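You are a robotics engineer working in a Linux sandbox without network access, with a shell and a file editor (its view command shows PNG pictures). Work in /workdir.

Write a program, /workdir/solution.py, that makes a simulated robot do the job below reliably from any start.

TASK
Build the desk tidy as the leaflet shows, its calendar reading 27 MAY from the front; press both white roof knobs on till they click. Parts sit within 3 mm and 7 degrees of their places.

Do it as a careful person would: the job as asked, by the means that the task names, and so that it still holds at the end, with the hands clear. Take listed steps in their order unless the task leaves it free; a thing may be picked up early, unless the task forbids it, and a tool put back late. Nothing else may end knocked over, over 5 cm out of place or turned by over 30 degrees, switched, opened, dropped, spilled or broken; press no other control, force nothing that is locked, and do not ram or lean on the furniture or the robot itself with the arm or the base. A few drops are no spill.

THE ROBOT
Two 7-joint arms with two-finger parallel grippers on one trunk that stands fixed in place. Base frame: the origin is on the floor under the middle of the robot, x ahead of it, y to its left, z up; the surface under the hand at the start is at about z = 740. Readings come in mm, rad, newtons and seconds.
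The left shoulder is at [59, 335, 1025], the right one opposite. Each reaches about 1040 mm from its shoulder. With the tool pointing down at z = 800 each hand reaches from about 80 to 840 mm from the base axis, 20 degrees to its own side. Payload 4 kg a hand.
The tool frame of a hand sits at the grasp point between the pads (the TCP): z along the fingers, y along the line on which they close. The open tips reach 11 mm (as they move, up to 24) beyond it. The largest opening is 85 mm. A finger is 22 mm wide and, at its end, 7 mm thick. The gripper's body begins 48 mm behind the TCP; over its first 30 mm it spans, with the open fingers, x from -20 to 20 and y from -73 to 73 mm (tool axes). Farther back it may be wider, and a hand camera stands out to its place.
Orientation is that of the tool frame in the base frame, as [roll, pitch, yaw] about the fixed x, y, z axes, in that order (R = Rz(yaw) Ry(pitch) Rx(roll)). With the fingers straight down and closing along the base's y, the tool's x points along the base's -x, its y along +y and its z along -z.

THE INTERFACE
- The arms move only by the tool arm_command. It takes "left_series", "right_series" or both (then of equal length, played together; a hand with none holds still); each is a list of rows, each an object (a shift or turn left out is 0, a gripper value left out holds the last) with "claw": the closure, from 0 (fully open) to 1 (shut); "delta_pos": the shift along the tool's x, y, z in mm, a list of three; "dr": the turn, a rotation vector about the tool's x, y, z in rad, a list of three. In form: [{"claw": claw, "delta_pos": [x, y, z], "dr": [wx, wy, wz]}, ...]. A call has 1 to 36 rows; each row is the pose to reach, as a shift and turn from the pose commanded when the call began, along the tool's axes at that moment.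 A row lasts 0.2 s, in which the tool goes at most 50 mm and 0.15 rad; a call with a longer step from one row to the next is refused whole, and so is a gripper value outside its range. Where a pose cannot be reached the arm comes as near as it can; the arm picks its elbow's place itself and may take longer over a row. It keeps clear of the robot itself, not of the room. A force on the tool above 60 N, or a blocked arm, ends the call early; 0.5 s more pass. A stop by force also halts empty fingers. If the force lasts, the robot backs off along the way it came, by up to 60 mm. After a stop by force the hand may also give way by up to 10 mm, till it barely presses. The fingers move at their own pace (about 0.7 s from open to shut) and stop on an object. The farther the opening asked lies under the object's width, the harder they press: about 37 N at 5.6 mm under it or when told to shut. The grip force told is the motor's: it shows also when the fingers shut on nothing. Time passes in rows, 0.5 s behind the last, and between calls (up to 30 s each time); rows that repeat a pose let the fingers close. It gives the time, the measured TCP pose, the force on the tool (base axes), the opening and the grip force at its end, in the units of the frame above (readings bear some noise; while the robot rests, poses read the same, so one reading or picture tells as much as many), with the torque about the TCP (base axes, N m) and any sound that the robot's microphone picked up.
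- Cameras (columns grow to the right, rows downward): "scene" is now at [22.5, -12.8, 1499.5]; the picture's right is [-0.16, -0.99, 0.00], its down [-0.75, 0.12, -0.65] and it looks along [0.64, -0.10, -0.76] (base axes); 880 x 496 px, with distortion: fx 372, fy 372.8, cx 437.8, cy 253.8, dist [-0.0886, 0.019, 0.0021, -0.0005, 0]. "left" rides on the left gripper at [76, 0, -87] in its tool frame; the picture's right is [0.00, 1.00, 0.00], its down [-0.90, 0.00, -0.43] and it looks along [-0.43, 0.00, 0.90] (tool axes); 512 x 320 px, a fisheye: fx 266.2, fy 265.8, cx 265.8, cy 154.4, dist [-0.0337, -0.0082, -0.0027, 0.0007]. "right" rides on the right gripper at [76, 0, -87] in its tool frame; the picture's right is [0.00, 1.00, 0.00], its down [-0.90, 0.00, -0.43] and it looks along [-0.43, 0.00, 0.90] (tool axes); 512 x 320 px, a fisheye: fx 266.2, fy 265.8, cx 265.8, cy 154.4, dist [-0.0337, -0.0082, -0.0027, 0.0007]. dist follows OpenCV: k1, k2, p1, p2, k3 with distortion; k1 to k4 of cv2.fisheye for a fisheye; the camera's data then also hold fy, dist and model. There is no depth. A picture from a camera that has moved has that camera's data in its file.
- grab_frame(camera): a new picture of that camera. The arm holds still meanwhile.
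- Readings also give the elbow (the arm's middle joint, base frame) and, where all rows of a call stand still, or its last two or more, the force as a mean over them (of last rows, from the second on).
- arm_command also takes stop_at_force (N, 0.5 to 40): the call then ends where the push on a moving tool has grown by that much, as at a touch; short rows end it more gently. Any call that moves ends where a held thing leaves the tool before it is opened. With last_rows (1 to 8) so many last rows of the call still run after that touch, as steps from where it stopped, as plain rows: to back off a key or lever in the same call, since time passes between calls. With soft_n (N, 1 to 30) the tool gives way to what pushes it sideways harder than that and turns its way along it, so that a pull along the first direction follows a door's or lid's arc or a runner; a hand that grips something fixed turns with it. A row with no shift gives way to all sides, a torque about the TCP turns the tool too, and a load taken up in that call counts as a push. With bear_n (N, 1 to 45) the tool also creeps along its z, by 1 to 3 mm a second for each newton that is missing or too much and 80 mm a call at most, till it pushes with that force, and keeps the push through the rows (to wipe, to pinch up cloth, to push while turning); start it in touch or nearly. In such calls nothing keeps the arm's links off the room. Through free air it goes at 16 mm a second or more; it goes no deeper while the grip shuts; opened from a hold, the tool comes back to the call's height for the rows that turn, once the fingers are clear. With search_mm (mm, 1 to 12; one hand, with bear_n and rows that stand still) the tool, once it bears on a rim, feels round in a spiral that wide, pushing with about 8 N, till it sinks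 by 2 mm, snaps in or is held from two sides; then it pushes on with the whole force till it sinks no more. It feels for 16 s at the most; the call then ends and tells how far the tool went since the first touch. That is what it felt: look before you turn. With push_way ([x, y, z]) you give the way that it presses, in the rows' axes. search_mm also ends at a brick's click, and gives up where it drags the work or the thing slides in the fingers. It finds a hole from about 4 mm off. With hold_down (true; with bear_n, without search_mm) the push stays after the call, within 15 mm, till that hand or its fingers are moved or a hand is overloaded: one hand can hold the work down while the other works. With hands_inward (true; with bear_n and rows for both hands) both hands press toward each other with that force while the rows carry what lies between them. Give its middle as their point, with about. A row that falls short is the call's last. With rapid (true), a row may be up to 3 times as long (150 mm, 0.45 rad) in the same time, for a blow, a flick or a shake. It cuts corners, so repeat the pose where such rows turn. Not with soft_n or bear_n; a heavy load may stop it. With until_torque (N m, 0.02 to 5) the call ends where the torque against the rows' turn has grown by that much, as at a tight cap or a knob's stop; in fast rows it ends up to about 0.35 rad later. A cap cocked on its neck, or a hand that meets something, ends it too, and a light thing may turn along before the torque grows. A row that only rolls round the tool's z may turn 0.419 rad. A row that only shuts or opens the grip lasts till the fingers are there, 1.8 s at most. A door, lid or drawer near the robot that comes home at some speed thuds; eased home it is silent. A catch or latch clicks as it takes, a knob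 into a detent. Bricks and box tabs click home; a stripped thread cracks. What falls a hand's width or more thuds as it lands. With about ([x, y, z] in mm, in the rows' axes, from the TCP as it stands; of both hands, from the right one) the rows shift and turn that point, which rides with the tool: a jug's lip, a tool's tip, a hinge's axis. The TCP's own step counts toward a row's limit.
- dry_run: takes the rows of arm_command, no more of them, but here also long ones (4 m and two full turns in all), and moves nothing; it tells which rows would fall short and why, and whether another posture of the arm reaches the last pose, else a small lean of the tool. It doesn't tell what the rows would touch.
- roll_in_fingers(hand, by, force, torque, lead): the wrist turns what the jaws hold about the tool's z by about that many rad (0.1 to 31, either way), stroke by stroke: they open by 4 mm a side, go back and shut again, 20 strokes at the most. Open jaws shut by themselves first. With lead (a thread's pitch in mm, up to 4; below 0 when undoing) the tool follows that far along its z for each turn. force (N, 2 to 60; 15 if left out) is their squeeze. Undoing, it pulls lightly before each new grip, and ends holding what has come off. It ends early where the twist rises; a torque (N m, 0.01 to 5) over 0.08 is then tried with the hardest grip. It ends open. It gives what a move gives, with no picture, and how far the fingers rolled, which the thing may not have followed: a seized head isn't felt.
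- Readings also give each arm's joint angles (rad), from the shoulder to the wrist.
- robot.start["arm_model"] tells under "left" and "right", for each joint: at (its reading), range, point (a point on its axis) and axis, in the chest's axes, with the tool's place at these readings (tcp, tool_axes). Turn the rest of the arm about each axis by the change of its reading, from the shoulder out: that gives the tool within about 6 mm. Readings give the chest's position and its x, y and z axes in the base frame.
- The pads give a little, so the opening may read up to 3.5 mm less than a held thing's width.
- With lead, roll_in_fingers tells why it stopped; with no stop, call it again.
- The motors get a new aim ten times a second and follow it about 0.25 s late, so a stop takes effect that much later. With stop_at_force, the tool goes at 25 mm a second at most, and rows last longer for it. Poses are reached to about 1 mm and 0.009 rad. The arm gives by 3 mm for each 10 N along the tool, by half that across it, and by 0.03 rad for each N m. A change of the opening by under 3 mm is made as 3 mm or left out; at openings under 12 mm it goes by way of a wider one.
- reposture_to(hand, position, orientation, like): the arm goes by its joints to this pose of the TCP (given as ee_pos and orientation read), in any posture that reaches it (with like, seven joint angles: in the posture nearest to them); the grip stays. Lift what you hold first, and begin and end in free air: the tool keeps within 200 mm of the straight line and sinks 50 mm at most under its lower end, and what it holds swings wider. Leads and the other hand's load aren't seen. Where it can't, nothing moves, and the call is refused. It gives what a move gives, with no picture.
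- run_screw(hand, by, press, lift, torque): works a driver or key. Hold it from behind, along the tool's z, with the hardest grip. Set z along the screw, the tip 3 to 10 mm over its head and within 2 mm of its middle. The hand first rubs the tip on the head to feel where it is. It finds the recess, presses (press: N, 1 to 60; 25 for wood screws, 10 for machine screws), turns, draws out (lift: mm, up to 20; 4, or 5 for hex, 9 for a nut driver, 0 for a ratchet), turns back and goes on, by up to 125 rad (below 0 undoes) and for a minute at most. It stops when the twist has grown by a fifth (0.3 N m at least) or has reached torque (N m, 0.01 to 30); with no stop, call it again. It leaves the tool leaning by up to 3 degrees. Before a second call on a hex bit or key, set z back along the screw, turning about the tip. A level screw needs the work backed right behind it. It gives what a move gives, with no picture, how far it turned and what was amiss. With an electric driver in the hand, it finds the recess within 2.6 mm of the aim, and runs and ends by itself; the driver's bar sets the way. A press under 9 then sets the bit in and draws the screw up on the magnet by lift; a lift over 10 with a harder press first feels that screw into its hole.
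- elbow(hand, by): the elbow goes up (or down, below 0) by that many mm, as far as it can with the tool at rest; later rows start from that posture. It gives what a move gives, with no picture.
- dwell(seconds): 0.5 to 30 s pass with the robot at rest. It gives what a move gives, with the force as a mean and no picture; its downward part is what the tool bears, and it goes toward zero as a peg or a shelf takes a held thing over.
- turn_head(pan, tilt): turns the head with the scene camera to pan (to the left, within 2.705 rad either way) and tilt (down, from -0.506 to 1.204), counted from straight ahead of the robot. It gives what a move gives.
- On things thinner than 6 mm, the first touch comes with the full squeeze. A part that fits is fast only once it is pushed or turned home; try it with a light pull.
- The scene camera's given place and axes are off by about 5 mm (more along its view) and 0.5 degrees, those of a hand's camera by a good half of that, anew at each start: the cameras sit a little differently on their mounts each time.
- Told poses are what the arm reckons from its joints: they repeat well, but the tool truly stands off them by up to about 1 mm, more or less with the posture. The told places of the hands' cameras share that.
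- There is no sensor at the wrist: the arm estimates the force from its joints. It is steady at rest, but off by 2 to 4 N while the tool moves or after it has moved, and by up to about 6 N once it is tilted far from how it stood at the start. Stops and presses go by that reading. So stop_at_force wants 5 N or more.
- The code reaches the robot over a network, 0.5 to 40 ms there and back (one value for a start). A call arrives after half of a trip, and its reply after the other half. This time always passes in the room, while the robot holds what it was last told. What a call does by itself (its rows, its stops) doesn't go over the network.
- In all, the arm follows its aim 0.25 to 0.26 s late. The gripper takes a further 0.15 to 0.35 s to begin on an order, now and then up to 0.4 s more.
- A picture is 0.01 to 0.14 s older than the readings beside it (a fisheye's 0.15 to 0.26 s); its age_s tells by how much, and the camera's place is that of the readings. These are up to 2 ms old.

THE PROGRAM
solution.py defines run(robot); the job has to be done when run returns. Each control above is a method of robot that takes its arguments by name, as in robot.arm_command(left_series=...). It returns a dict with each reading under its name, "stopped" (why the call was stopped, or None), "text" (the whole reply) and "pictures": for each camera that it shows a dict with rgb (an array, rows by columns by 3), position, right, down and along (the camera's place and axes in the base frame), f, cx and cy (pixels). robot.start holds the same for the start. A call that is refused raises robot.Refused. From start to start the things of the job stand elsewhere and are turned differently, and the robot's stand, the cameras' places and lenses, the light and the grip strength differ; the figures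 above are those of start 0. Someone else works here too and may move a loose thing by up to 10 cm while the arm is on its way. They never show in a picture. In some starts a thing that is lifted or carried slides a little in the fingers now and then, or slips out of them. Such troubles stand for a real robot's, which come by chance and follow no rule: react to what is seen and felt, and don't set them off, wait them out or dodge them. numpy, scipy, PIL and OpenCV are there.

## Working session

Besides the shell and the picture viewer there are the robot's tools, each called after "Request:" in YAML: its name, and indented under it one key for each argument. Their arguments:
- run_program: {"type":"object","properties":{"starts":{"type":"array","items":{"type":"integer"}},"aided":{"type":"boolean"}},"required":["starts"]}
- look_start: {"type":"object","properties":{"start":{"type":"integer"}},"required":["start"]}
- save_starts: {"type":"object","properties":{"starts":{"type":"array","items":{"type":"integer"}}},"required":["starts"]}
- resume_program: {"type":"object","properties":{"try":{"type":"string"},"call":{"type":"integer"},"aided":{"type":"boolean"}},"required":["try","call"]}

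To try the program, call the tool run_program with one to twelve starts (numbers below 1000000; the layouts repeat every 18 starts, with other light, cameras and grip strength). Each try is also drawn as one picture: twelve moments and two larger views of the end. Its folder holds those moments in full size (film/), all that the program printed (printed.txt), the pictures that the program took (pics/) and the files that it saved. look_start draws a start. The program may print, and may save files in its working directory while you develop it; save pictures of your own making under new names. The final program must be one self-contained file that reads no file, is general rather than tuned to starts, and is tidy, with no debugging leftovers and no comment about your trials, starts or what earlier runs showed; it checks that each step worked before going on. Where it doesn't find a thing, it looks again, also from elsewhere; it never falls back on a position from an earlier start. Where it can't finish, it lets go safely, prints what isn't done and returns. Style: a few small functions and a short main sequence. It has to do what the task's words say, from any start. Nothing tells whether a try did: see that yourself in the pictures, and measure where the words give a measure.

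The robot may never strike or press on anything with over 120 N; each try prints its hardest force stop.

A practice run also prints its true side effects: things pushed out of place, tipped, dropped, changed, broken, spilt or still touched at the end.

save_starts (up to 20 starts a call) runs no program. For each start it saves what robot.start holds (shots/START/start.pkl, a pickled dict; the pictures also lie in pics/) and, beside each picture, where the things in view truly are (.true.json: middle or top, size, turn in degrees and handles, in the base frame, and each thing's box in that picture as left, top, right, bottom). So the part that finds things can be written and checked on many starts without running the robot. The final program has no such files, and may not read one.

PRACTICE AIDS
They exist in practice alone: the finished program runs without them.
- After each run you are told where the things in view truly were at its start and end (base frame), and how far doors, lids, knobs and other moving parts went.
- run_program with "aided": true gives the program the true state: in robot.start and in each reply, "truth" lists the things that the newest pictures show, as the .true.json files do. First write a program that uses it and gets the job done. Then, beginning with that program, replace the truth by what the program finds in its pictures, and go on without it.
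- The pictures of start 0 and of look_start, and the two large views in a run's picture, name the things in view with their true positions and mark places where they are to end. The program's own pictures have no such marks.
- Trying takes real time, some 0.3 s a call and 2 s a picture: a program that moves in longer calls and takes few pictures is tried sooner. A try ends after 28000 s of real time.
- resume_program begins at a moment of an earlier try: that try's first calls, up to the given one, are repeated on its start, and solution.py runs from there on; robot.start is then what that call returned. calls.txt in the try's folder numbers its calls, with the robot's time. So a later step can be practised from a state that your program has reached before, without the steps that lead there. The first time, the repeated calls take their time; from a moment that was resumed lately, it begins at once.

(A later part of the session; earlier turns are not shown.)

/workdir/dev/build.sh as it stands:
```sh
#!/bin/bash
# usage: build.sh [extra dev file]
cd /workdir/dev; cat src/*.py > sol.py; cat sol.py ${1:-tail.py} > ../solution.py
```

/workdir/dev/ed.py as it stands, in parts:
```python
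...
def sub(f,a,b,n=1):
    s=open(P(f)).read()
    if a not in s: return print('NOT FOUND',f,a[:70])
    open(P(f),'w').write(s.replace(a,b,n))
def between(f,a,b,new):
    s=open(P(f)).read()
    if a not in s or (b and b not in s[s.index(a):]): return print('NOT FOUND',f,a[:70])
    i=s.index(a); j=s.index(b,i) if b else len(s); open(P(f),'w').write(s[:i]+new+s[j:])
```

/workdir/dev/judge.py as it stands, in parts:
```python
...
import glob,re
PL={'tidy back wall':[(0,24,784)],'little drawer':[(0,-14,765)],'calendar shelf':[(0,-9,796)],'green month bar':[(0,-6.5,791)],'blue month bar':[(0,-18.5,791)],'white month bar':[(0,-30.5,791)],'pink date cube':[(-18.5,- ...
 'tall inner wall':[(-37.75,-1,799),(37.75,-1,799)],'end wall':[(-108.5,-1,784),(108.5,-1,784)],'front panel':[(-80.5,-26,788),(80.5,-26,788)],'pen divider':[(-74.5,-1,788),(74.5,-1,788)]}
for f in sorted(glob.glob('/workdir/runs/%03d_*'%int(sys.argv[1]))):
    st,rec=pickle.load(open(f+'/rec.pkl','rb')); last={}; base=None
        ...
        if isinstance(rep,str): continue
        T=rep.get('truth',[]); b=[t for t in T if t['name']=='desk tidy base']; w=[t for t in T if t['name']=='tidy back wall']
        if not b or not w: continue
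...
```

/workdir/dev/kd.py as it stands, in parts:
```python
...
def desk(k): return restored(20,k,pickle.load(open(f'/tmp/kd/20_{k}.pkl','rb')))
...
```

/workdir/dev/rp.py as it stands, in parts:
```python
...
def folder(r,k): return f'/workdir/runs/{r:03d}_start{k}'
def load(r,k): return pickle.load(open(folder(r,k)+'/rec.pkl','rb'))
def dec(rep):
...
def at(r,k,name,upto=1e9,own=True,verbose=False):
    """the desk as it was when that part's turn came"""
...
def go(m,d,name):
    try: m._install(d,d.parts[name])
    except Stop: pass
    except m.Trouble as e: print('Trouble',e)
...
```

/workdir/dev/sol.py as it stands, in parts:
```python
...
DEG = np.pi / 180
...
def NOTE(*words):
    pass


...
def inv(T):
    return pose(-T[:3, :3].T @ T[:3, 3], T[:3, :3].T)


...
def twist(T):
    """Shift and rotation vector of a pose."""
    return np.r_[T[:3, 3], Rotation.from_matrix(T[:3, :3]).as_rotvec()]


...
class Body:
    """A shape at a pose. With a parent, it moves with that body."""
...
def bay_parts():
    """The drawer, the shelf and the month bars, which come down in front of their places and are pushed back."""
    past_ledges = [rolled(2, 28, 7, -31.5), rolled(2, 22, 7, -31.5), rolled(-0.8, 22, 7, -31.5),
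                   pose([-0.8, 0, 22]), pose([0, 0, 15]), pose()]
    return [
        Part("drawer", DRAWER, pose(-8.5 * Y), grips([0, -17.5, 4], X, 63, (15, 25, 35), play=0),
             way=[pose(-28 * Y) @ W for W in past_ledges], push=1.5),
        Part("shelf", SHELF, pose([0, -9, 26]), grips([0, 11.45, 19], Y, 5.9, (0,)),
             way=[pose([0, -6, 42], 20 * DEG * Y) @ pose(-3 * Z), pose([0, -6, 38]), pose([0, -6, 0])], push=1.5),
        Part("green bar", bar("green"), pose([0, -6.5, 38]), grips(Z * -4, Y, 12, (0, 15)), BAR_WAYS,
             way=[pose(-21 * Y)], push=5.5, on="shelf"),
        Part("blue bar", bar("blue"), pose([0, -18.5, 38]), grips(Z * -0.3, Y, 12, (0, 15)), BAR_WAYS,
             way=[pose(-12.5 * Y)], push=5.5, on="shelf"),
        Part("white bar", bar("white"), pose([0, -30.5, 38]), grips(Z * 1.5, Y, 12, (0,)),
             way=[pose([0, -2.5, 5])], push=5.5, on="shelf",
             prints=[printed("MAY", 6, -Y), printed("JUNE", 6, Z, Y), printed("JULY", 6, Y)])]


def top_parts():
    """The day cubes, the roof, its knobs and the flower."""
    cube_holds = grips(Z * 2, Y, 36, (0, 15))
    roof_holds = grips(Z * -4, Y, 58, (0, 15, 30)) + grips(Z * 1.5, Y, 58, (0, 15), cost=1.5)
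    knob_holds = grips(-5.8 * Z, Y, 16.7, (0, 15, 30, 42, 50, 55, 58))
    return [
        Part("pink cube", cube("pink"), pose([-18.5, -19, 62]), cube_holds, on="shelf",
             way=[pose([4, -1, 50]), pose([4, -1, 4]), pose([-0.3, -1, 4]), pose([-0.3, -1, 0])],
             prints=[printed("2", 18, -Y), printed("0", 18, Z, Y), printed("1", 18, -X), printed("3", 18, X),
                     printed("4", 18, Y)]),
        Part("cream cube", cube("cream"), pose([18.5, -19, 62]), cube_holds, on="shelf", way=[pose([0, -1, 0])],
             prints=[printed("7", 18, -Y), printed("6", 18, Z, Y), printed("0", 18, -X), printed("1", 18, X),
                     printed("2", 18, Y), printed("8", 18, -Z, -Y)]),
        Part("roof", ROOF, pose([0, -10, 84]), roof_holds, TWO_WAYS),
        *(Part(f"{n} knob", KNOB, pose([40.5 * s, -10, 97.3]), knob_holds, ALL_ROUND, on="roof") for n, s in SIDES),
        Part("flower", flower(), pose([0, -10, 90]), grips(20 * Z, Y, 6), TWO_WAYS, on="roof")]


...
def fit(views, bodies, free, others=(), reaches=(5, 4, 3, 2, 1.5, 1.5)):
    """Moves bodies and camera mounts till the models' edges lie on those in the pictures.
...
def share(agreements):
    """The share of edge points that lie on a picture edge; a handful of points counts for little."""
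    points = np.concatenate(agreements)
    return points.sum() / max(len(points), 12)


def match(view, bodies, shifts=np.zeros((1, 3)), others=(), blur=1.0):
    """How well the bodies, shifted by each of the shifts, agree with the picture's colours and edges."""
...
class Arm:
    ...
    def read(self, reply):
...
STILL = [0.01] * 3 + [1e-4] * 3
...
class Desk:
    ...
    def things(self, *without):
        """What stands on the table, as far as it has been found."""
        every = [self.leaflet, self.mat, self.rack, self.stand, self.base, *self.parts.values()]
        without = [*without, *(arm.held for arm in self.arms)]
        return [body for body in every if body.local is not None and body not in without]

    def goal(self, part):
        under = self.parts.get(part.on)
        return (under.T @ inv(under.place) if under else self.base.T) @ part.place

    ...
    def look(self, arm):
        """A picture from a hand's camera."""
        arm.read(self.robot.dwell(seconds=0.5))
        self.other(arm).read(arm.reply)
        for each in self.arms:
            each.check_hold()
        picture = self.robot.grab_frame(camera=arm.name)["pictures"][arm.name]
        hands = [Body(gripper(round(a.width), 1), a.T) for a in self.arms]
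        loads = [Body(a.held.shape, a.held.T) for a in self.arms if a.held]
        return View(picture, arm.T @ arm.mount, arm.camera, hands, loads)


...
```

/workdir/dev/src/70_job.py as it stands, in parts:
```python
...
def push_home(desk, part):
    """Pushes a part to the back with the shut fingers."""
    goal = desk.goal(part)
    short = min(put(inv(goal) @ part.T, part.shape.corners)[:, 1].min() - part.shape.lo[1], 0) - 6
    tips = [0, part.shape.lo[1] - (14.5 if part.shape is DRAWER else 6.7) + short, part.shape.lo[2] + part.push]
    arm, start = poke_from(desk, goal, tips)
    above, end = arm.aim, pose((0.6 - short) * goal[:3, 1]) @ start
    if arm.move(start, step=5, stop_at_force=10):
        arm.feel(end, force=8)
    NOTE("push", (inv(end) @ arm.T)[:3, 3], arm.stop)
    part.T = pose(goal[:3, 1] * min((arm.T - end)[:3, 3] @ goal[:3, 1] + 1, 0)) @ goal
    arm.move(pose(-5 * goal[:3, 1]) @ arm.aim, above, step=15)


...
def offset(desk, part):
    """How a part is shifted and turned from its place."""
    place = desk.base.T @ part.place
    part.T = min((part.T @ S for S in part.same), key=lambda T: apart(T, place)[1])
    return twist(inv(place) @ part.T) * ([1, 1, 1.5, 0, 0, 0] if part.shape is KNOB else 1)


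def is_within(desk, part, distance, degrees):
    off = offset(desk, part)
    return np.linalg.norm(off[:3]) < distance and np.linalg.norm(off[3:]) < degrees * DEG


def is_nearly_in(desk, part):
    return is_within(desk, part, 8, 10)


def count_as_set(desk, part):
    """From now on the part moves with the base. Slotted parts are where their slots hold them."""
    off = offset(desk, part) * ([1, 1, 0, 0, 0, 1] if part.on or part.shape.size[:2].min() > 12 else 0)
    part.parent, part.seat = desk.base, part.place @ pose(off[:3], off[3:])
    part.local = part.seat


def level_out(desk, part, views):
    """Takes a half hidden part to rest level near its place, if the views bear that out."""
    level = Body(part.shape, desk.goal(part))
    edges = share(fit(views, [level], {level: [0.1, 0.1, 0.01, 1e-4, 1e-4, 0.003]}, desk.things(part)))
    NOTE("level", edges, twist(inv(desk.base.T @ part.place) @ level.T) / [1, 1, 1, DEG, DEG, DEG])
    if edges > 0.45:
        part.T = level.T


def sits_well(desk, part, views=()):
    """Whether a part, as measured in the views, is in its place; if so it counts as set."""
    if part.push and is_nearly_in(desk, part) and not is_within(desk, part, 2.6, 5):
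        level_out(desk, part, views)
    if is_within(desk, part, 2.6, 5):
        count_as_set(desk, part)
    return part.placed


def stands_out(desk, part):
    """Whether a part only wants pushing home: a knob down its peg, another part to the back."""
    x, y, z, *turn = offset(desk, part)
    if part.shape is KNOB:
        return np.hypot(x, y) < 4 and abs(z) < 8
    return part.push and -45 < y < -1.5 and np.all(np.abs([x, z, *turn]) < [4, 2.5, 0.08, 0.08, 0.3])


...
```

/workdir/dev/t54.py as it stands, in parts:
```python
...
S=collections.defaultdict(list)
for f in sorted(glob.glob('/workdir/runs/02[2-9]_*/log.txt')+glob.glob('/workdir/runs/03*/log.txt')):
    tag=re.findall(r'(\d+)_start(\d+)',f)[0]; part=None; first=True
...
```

```bash
cd /workdir/dev; cat > t55.py <<'E'
from rp import *
import glob,re
PL={'drawer':('little drawer',-14),'shelf':('calendar shelf',-9),'green bar':('green month bar',-6.5),'blue bar':('blue month bar',-18.5),'white bar':('white month bar',-30.5),'pink cube':('pink date cube',-19),'cream cube':('cream date cube',-19)}
D={k:[] for k in PL}; lev=[]
for r in sys.argv[1:]:
  for f in sorted(glob.glob('/workdir/runs/%03d_*'%int(r))):
    st,rec=pickle.load(open(f+'/rec.pkl','rb')); L=open(f+'/log.txt').read().split('\n')
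    for j,l in enumerate(L):
        m=re.match(r'(\d+)@\d+ SITS (.*?) (\d\.\d+) \[(.*)\]',l)
        if not m or m[2] not in PL: continue
        i=int(m[1]); off=np.array(m[4].split(),float); tr=np.nan
        for c in rec[i-8:i]:
            if isinstance(c[2],str): continue
            t={x['name']:x for x in c[2].get('truth',[])}
            if PL[m[2]][0] in t and 'desk tidy base' in t and c[0]=='grab_frame':
                b=t['desk tidy base']; a=np.radians(b['yaw']); u=np.array([-np.sin(a),np.cos(a)]); u*=np.sign(u[0])
                tr=u@np.subtract(t[PL[m[2]][0]]['centre'],b['centre'])[:2]-PL[m[2]][1]
        D[m[2]].append((off[1],tr))
        if ' level ' in L[j+1]: lev.append((f[-3:],m[2],m[3],L[j+1].split()[2],off.round(1).tolist(),round(tr,1)))
for k,v in D.items():
    v=np.array(v); v=v[np.abs(v[:,0])<6]; print(k,len(v),'meas',np.percentile(v[:,0],[0,10,50,90,100]),'true',np.nanpercentile(v[:,1],[0,10,50,90,100]),'err sd',np.nanstd(v[:,0]-v[:,1]).round(2))
for l in lev: print(*l)
E
python t55.py 28 29 30; grep -h " push " ../runs/0{28,29,30}_*/log.txt | grep -vc None
```

```text
drawer 35 meas [-3.01 -1.51 -0.58  0.11  0.68] true [-3.   -2.   -1.    0.    1.03] err sd 0.42
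shelf 35 meas [-2.49 -0.55  0.02  0.56  0.9 ] true [-2.   -1.    0.    0.99  1.  ] err sd 0.47
green bar 35 meas [-2.57 -0.85  0.35  0.78  0.96] true [-2.5  -1.09  0.5   1.46  1.5 ] err sd 0.8
blue bar 35 meas [-2.74 -0.98  0.09  0.67  0.92] true [-2.5  -0.52  0.47  1.44  1.5 ] err sd 0.39
white bar 35 meas [-2.91 -1.3  -0.15  0.35  0.84] true [-2.5  -0.76  0.48  1.17  1.5 ] err sd 0.56
pink cube 35 meas [-3.23 -1.18 -0.43  0.    0.32] true [-3.   -0.89 -0.03  0.37  0.92] err sd 0.38
cream cube 34 meas [-2.34 -1.09 -0.48 -0.1   0.79] true [nan nan nan nan nan] err sd nan
411 green bar 0.57 0.92 [-3.2, -2.6, 4.9, -0.2, 0.3, 0.5] 1.5
414 white bar 0.57 0.77 [-2.9, -1.2, 3.2, -1.3, 0.5, 0.4] 1.2
501 drawer 0.93 0.46 [0.1, -3.0, 0.5, -0.3, 0.4, -0.3] -3.0
501 green bar 0.97 0.90 [-1.5, -2.5, 0.2, 1.4, 0.0, 0.5] -2.5
501 blue bar 0.89 0.88 [-1.6, -2.7, 0.8, 1.4, -0.1, 0.3] -2.5
501 white bar 0.84 0.56 [-0.1, -2.9, -0.4, 0.7, -0.2, 0.4] -2.5
1
numpy/lib/_nanfunctions_impl.py:1406: RuntimeWarning: All-NaN slice encountered
  return _nanquantile_unchecked(
numpy/lib/_nanfunctions_impl.py:2015: RuntimeWarning: Degrees of freedom <= 0 for slice.
  var = nanvar(a, axis=axis, dtype=dtype, out=out, ddof=ddof,
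```

```bash
cd /workdir; ls shots | head -3; f=$(ls shots/0/pics/*scene*.true.json 2>/dev/null || ls start0/pics/*.true.json | head -1); echo $f; python -c "
import json,sys; d=json.load(open('$f')); print(type(d)); L=d if isinstance(d,list) else d.get('things',d)
for t in L:
    if 'drawer' in str(t): print(t)
print(set(k for t in L for k in t))"; ls runs/030_start501 | head -20
```

```text
0
1
10
shots/0/pics/000_scene.true.json
<class 'dict'>
{'name': 'little drawer', 'centre': [474.0, -411.0, 752.0], 'size': [63.0, 68.0, 24.0], 'yaw': 178.0, 'tilt': 0, 'foot_top_z': [740.0, 764.0], 'box': [558, 279, 591, 308]}
{'centre', 'tilt', 'size', 'box', 'foot_top_z', 'name', 'yaw'}
calls.txt
film
film.png
log.txt
pics
printed.txt
rec.pkl
solution.py
states.pkl
```

```bash
cd /workdir/dev; python - <<'E'
from ed import *
between('70_job.py','def level_out(desk','def stands_out','''def level_out(desk, part, views):
    """Takes a half hidden part to rest level near its place, if the views bear that out better."""
    level, others = Body(part.shape, desk.goal(part)), desk.things(part)
    edges = share(fit(views, [level], {level: [0.1, 0.1, 0.01, 1e-4, 1e-4, 0.003]}, others))
    NOTE("level", edges, twist(inv(desk.base.T @ part.place) @ level.T) / [1, 1, 1, DEG, DEG, DEG])
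    if edges > max(share(fit(views, [part], {part: STILL}, others, (1.5,))) - 0.1, 0.45):
        part.T = level.T


def sits_well(desk, part, views=()):
    """Whether a part, as measured in the views, is in its place and needs no more pushing; if so it counts as set."""
    if part.push and is_nearly_in(desk, part) and not is_within(desk, part, 2.6, 5):
        level_out(desk, part, views)
    if is_within(desk, part, 2.6, 5) and not (part.push and part.tried["push"] < 3 and stands_out(desk, part)):
        count_as_set(desk, part)
    return part.placed


''')
sub('70_job.py','''    goal = desk.goal(part)
    short =''','''    goal = desk.goal(part)
    part.tried["push"] += 1
    short =''')
E
./build.sh; cat > /tmp/u.py <<'E'
import sys; sys.path.insert(0,'/workdir/dev')
from rp import *
for r,k,n in (30,501,'drawer'),(28,411,'green bar'),(29,414,'white bar'):
    m,R,d=at(r,k,n,own=False)
    m.NOTE=lambda *w: print(R.i,*map(m._fmt,w)) if w[0] in('SITS','level','push') else None
    try: go(m,d,n)
    except AssertionError as e: print('diverged',e)
    print(k,n,d.parts[n].placed, m.offset(d,d.parts[n]).round(2))
E
python /tmp/u.py; grep -h "travel.*\[\]" -B3 -A3 ../runs/030_start503/log.txt ../runs/030_start510/log.txt | cut -c1-160; grep -h -B4 -A4 "missed" ../runs/030_start503/log.txt | cut -c1-160; grep -h " lower " ../runs/030_start50[45]/log.txt | cut -c1-50
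```

```text
456 push [-0.    0.14 -0.61] None
463 SITS drawer 0.93 [ 0.13 -3.01  0.47 -0.32  0.4  -0.31]
463 level 0.46 [-0.04  0.09  0.   -0.    0.   -0.13]
diverged (465, 'arm_command', 'dwell')
501 drawer False [ 0.13 -3.01  0.47 -0.01  0.01 -0.01]
695 push [ 0.26 -2.32 -0.64] None
702 SITS green bar 0.57 [-3.15 -2.57  4.86 -0.17  0.3   0.46]
702 level 0.92 [ 0.37  0.39  0.2  -0.3  -0.04  0.1 ]
411 green bar True [ 0.37  0.39  0.    0.   -0.    0.  ]
713 push [ 0.22 -3.15 -0.43] None
720 SITS white bar 0.57 [-2.87 -1.25  3.22 -1.28  0.53  0.41]
720 level 0.77 [-0.47  0.18  0.3  -0.17 -0.01 -0.29]
414 white bar True [-0.47  0.18  0.   -0.    0.   -0.  ]
279@472 settle left front panel 0.81 0.75 0.83 [562.13 387.44 778.86] [0.01 0.01 1.  ]
282@477 grip 6 6.00
290@486 tidy 0.82 [0.7 0.9 0.8 0.8 0.8 0. ] [452.47  -6.08 751.96] -92.54
291@488 travel right -17.95 []
291@488 viewpoint right None
294@497 tidy 0.82 [0.8 0.9 0.8 0.8 0.8 0. ] [452.65  -6.   751.76] -92.56
296@498 held [0.78 0.8  0.8 ] 0.92 [-0.  0.  0.  0. -0.  0.]
--
743@1219 settle pink cube 0.75 0.70 0.54 [ 663.84 -183.42  764.  ] [-0.  0.  1.]
746@1226 grip 36 35.80
755@1240 tidy 0.79 [0.6 0.8 0.8 0.9 0.8 0.9 0.7 0.9 0.8 0.9 0.9 0.8 0.8 0.6 0.8] [480.41   3.24 753.46] -87.79
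756@1242 travel left -16.08 []
756@1242 viewpoint left None
761@1257 tidy 0.79 [0.7 0.8 0.8 0.9 0.8 0.8 0.7 0.7 0.8 0.8 0.9 0.8 0.8 0.6 0.8] [480.26   3.24 753.42] -87.80
763@1259 held [0.45 0.66 0.66] 0.80 [ 0.48  1.51 -0.18  0.04  0.01 -0.64]
35@98 ===== back wall
41@112 settle back wall 0.86 0.84 0.97 [782.5   -0.5  783.07] [ 0. -0.  1.]
41@112 plan back wall right slack -15.00 w 6 final True tilts [30. 30.]
44@117 settle back wall 0.75 0.73 0.93 [780.87  -0.53 782.69] [0.   0.07 1.  ]
46@122 missed stopped in row 10 (right hand): the force on the tool changed by as much as was asked; the commanded pose now lies on the row's line, as far along
48@123 MISHAP the fingers missed it
55@131 settle back wall 0.89 0.86 0.97 [782.29   0.09 783.62] [0. 0. 1.]
55@131 plan back wall left slack 15.00 w 6 final True tilts [30. 30.]
59@143 settle back wall 0.78 0.72 0.96 [781.86  -0.05 782.74] [0.   0.04 1.  ]
62@149 grip 6 6.00
71@155 lower (0,0) -0.17 [-0.7 -1.   3.1] None
125@249 lower (0,0) 1.76 [-1.8  0.1  5.6] None
163@307 lower (0,0) 1.08 [-1.9  1.6  4.9] None
203@368 lower (0,0) 0.94 [-1.5  1.1  6. ] None
243@427 lower (0,0) 1.16 [-1.   1.9  4.4] None
282@483 lower (0,0) 0.99 [-2.1  0.9  5.9] None
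322@537 lower (0,0) 0.86 [-2.6  1.7  5. ] None
365@599 lower (0,0) 0.98 [-2.2  0.1  5. ] None
405@664 lower (0,0) 0.86 [-2.1  0.2  5.6] None
444@728 lower (0,0) 0.77 [ 0.2 -2.2  3.7] None
495@818 lower (0,0) 0.45 [-0.1 -2.6  3.3] None
548@892 lower (0,0) -0.09 [-1.2 -0.6  3.7] None
599@968 lower (0,0) -0.43 [ 0.2 -2.5  2.4] None
649@1042 lower (0,0) 0.84 [-1.4 -1.   0.5] None
699@1116 lower (0,0) 1.27 [-1.3 -1.6  6. ] None
763@1214 lower (0,0) 38.35 [-0.7 -0.2  0.1] stoppe
767@1218 lower (0,0) 38.38 [-0.7  0.9  0. ] stoppe
771@1222 lower (0.80,0.00) 39.18 [-1.   0.9  0.4] 
775@1226 lower (0.00,0.80) 38.88 [-0.3  1.4  0. ] 
779@1233 lower (-0.80,0.00) -0.98 [-1.   0.8  1.7]
827@1301 lower (0,0) 1.00 [-1.3 -1.8  7.1] None
861@1342 lower (0,0) 1.31 [-0.3 -2.7  5.8] None
894@1392 lower (0,0) 2.35 [-1.9 -2.2  6.9] None
928@1448 lower (0,0) 4.57 [0.1 0.3 0.9] stopped in
934@1453 lower (0,0) -1.29 [-1.4  0.2  0.6] None
63@146 lower (0,0) 0.24 [0.2 0.4 3.5] None
116@223 lower (0,0) 0.91 [-1.1  2.9  7.6] None
154@277 lower (0,0) 1.50 [-1.4  1.7  6.6] None
194@334 lower (0,0) 0.60 [-0.9  1.5  8.2] None
234@392 lower (0,0) 0.95 [-2.   2.6  6.1] None
274@453 lower (0,0) 0.83 [-1.2  2.4  7.3] None
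314@511 lower (0,0) 0.99 [-1.1  1.8  6.2] None
353@568 lower (0,0) 0.39 [-1.2  0.8  5.4] None
393@628 lower (0,0) 0.52 [-0.4  1.7  6. ] None
432@688 lower (0,0) 1.61 [ 0.1 -1.2  5.7] None
507@815 lower (0,0) 0.86 [-0.9  1.8  7.2] None
557@889 lower (0,0) 0.35 [ 0.5 -1.   3.5] None
604@954 lower (0,0) 0.33 [ 0.  -1.4  5.9] None
678@1076 lower (0,0) 0.11 [-0.7 -0.2  1.5] None
726@1165 lower (0,0) 0.17 [ 1.3 -0.3  4. ] None
788@1268 lower (0,0) 39.74 [-1.1  1.2  1.6] stoppe
792@1272 lower (0,0) 39.39 [-0.8  1.2  1.7] stoppe
796@1276 lower (0.80,0.00) 39.57 [0.2 1.1 1.2] sto
800@1283 lower (0.00,0.80) -0.39 [-1.4  1.   3.9] 
839@1334 lower (0,0) 0.47 [-1.  -1.3  4.1] None
873@1375 lower (0,0) 0.79 [-0.2 -0.1  4.6] None
903@1416 lower (0,0) 1.09 [-1.1  0.2  6.6] None
938@1469 lower (0,0) -0.67 [-1.3  0.   4.2] None
```

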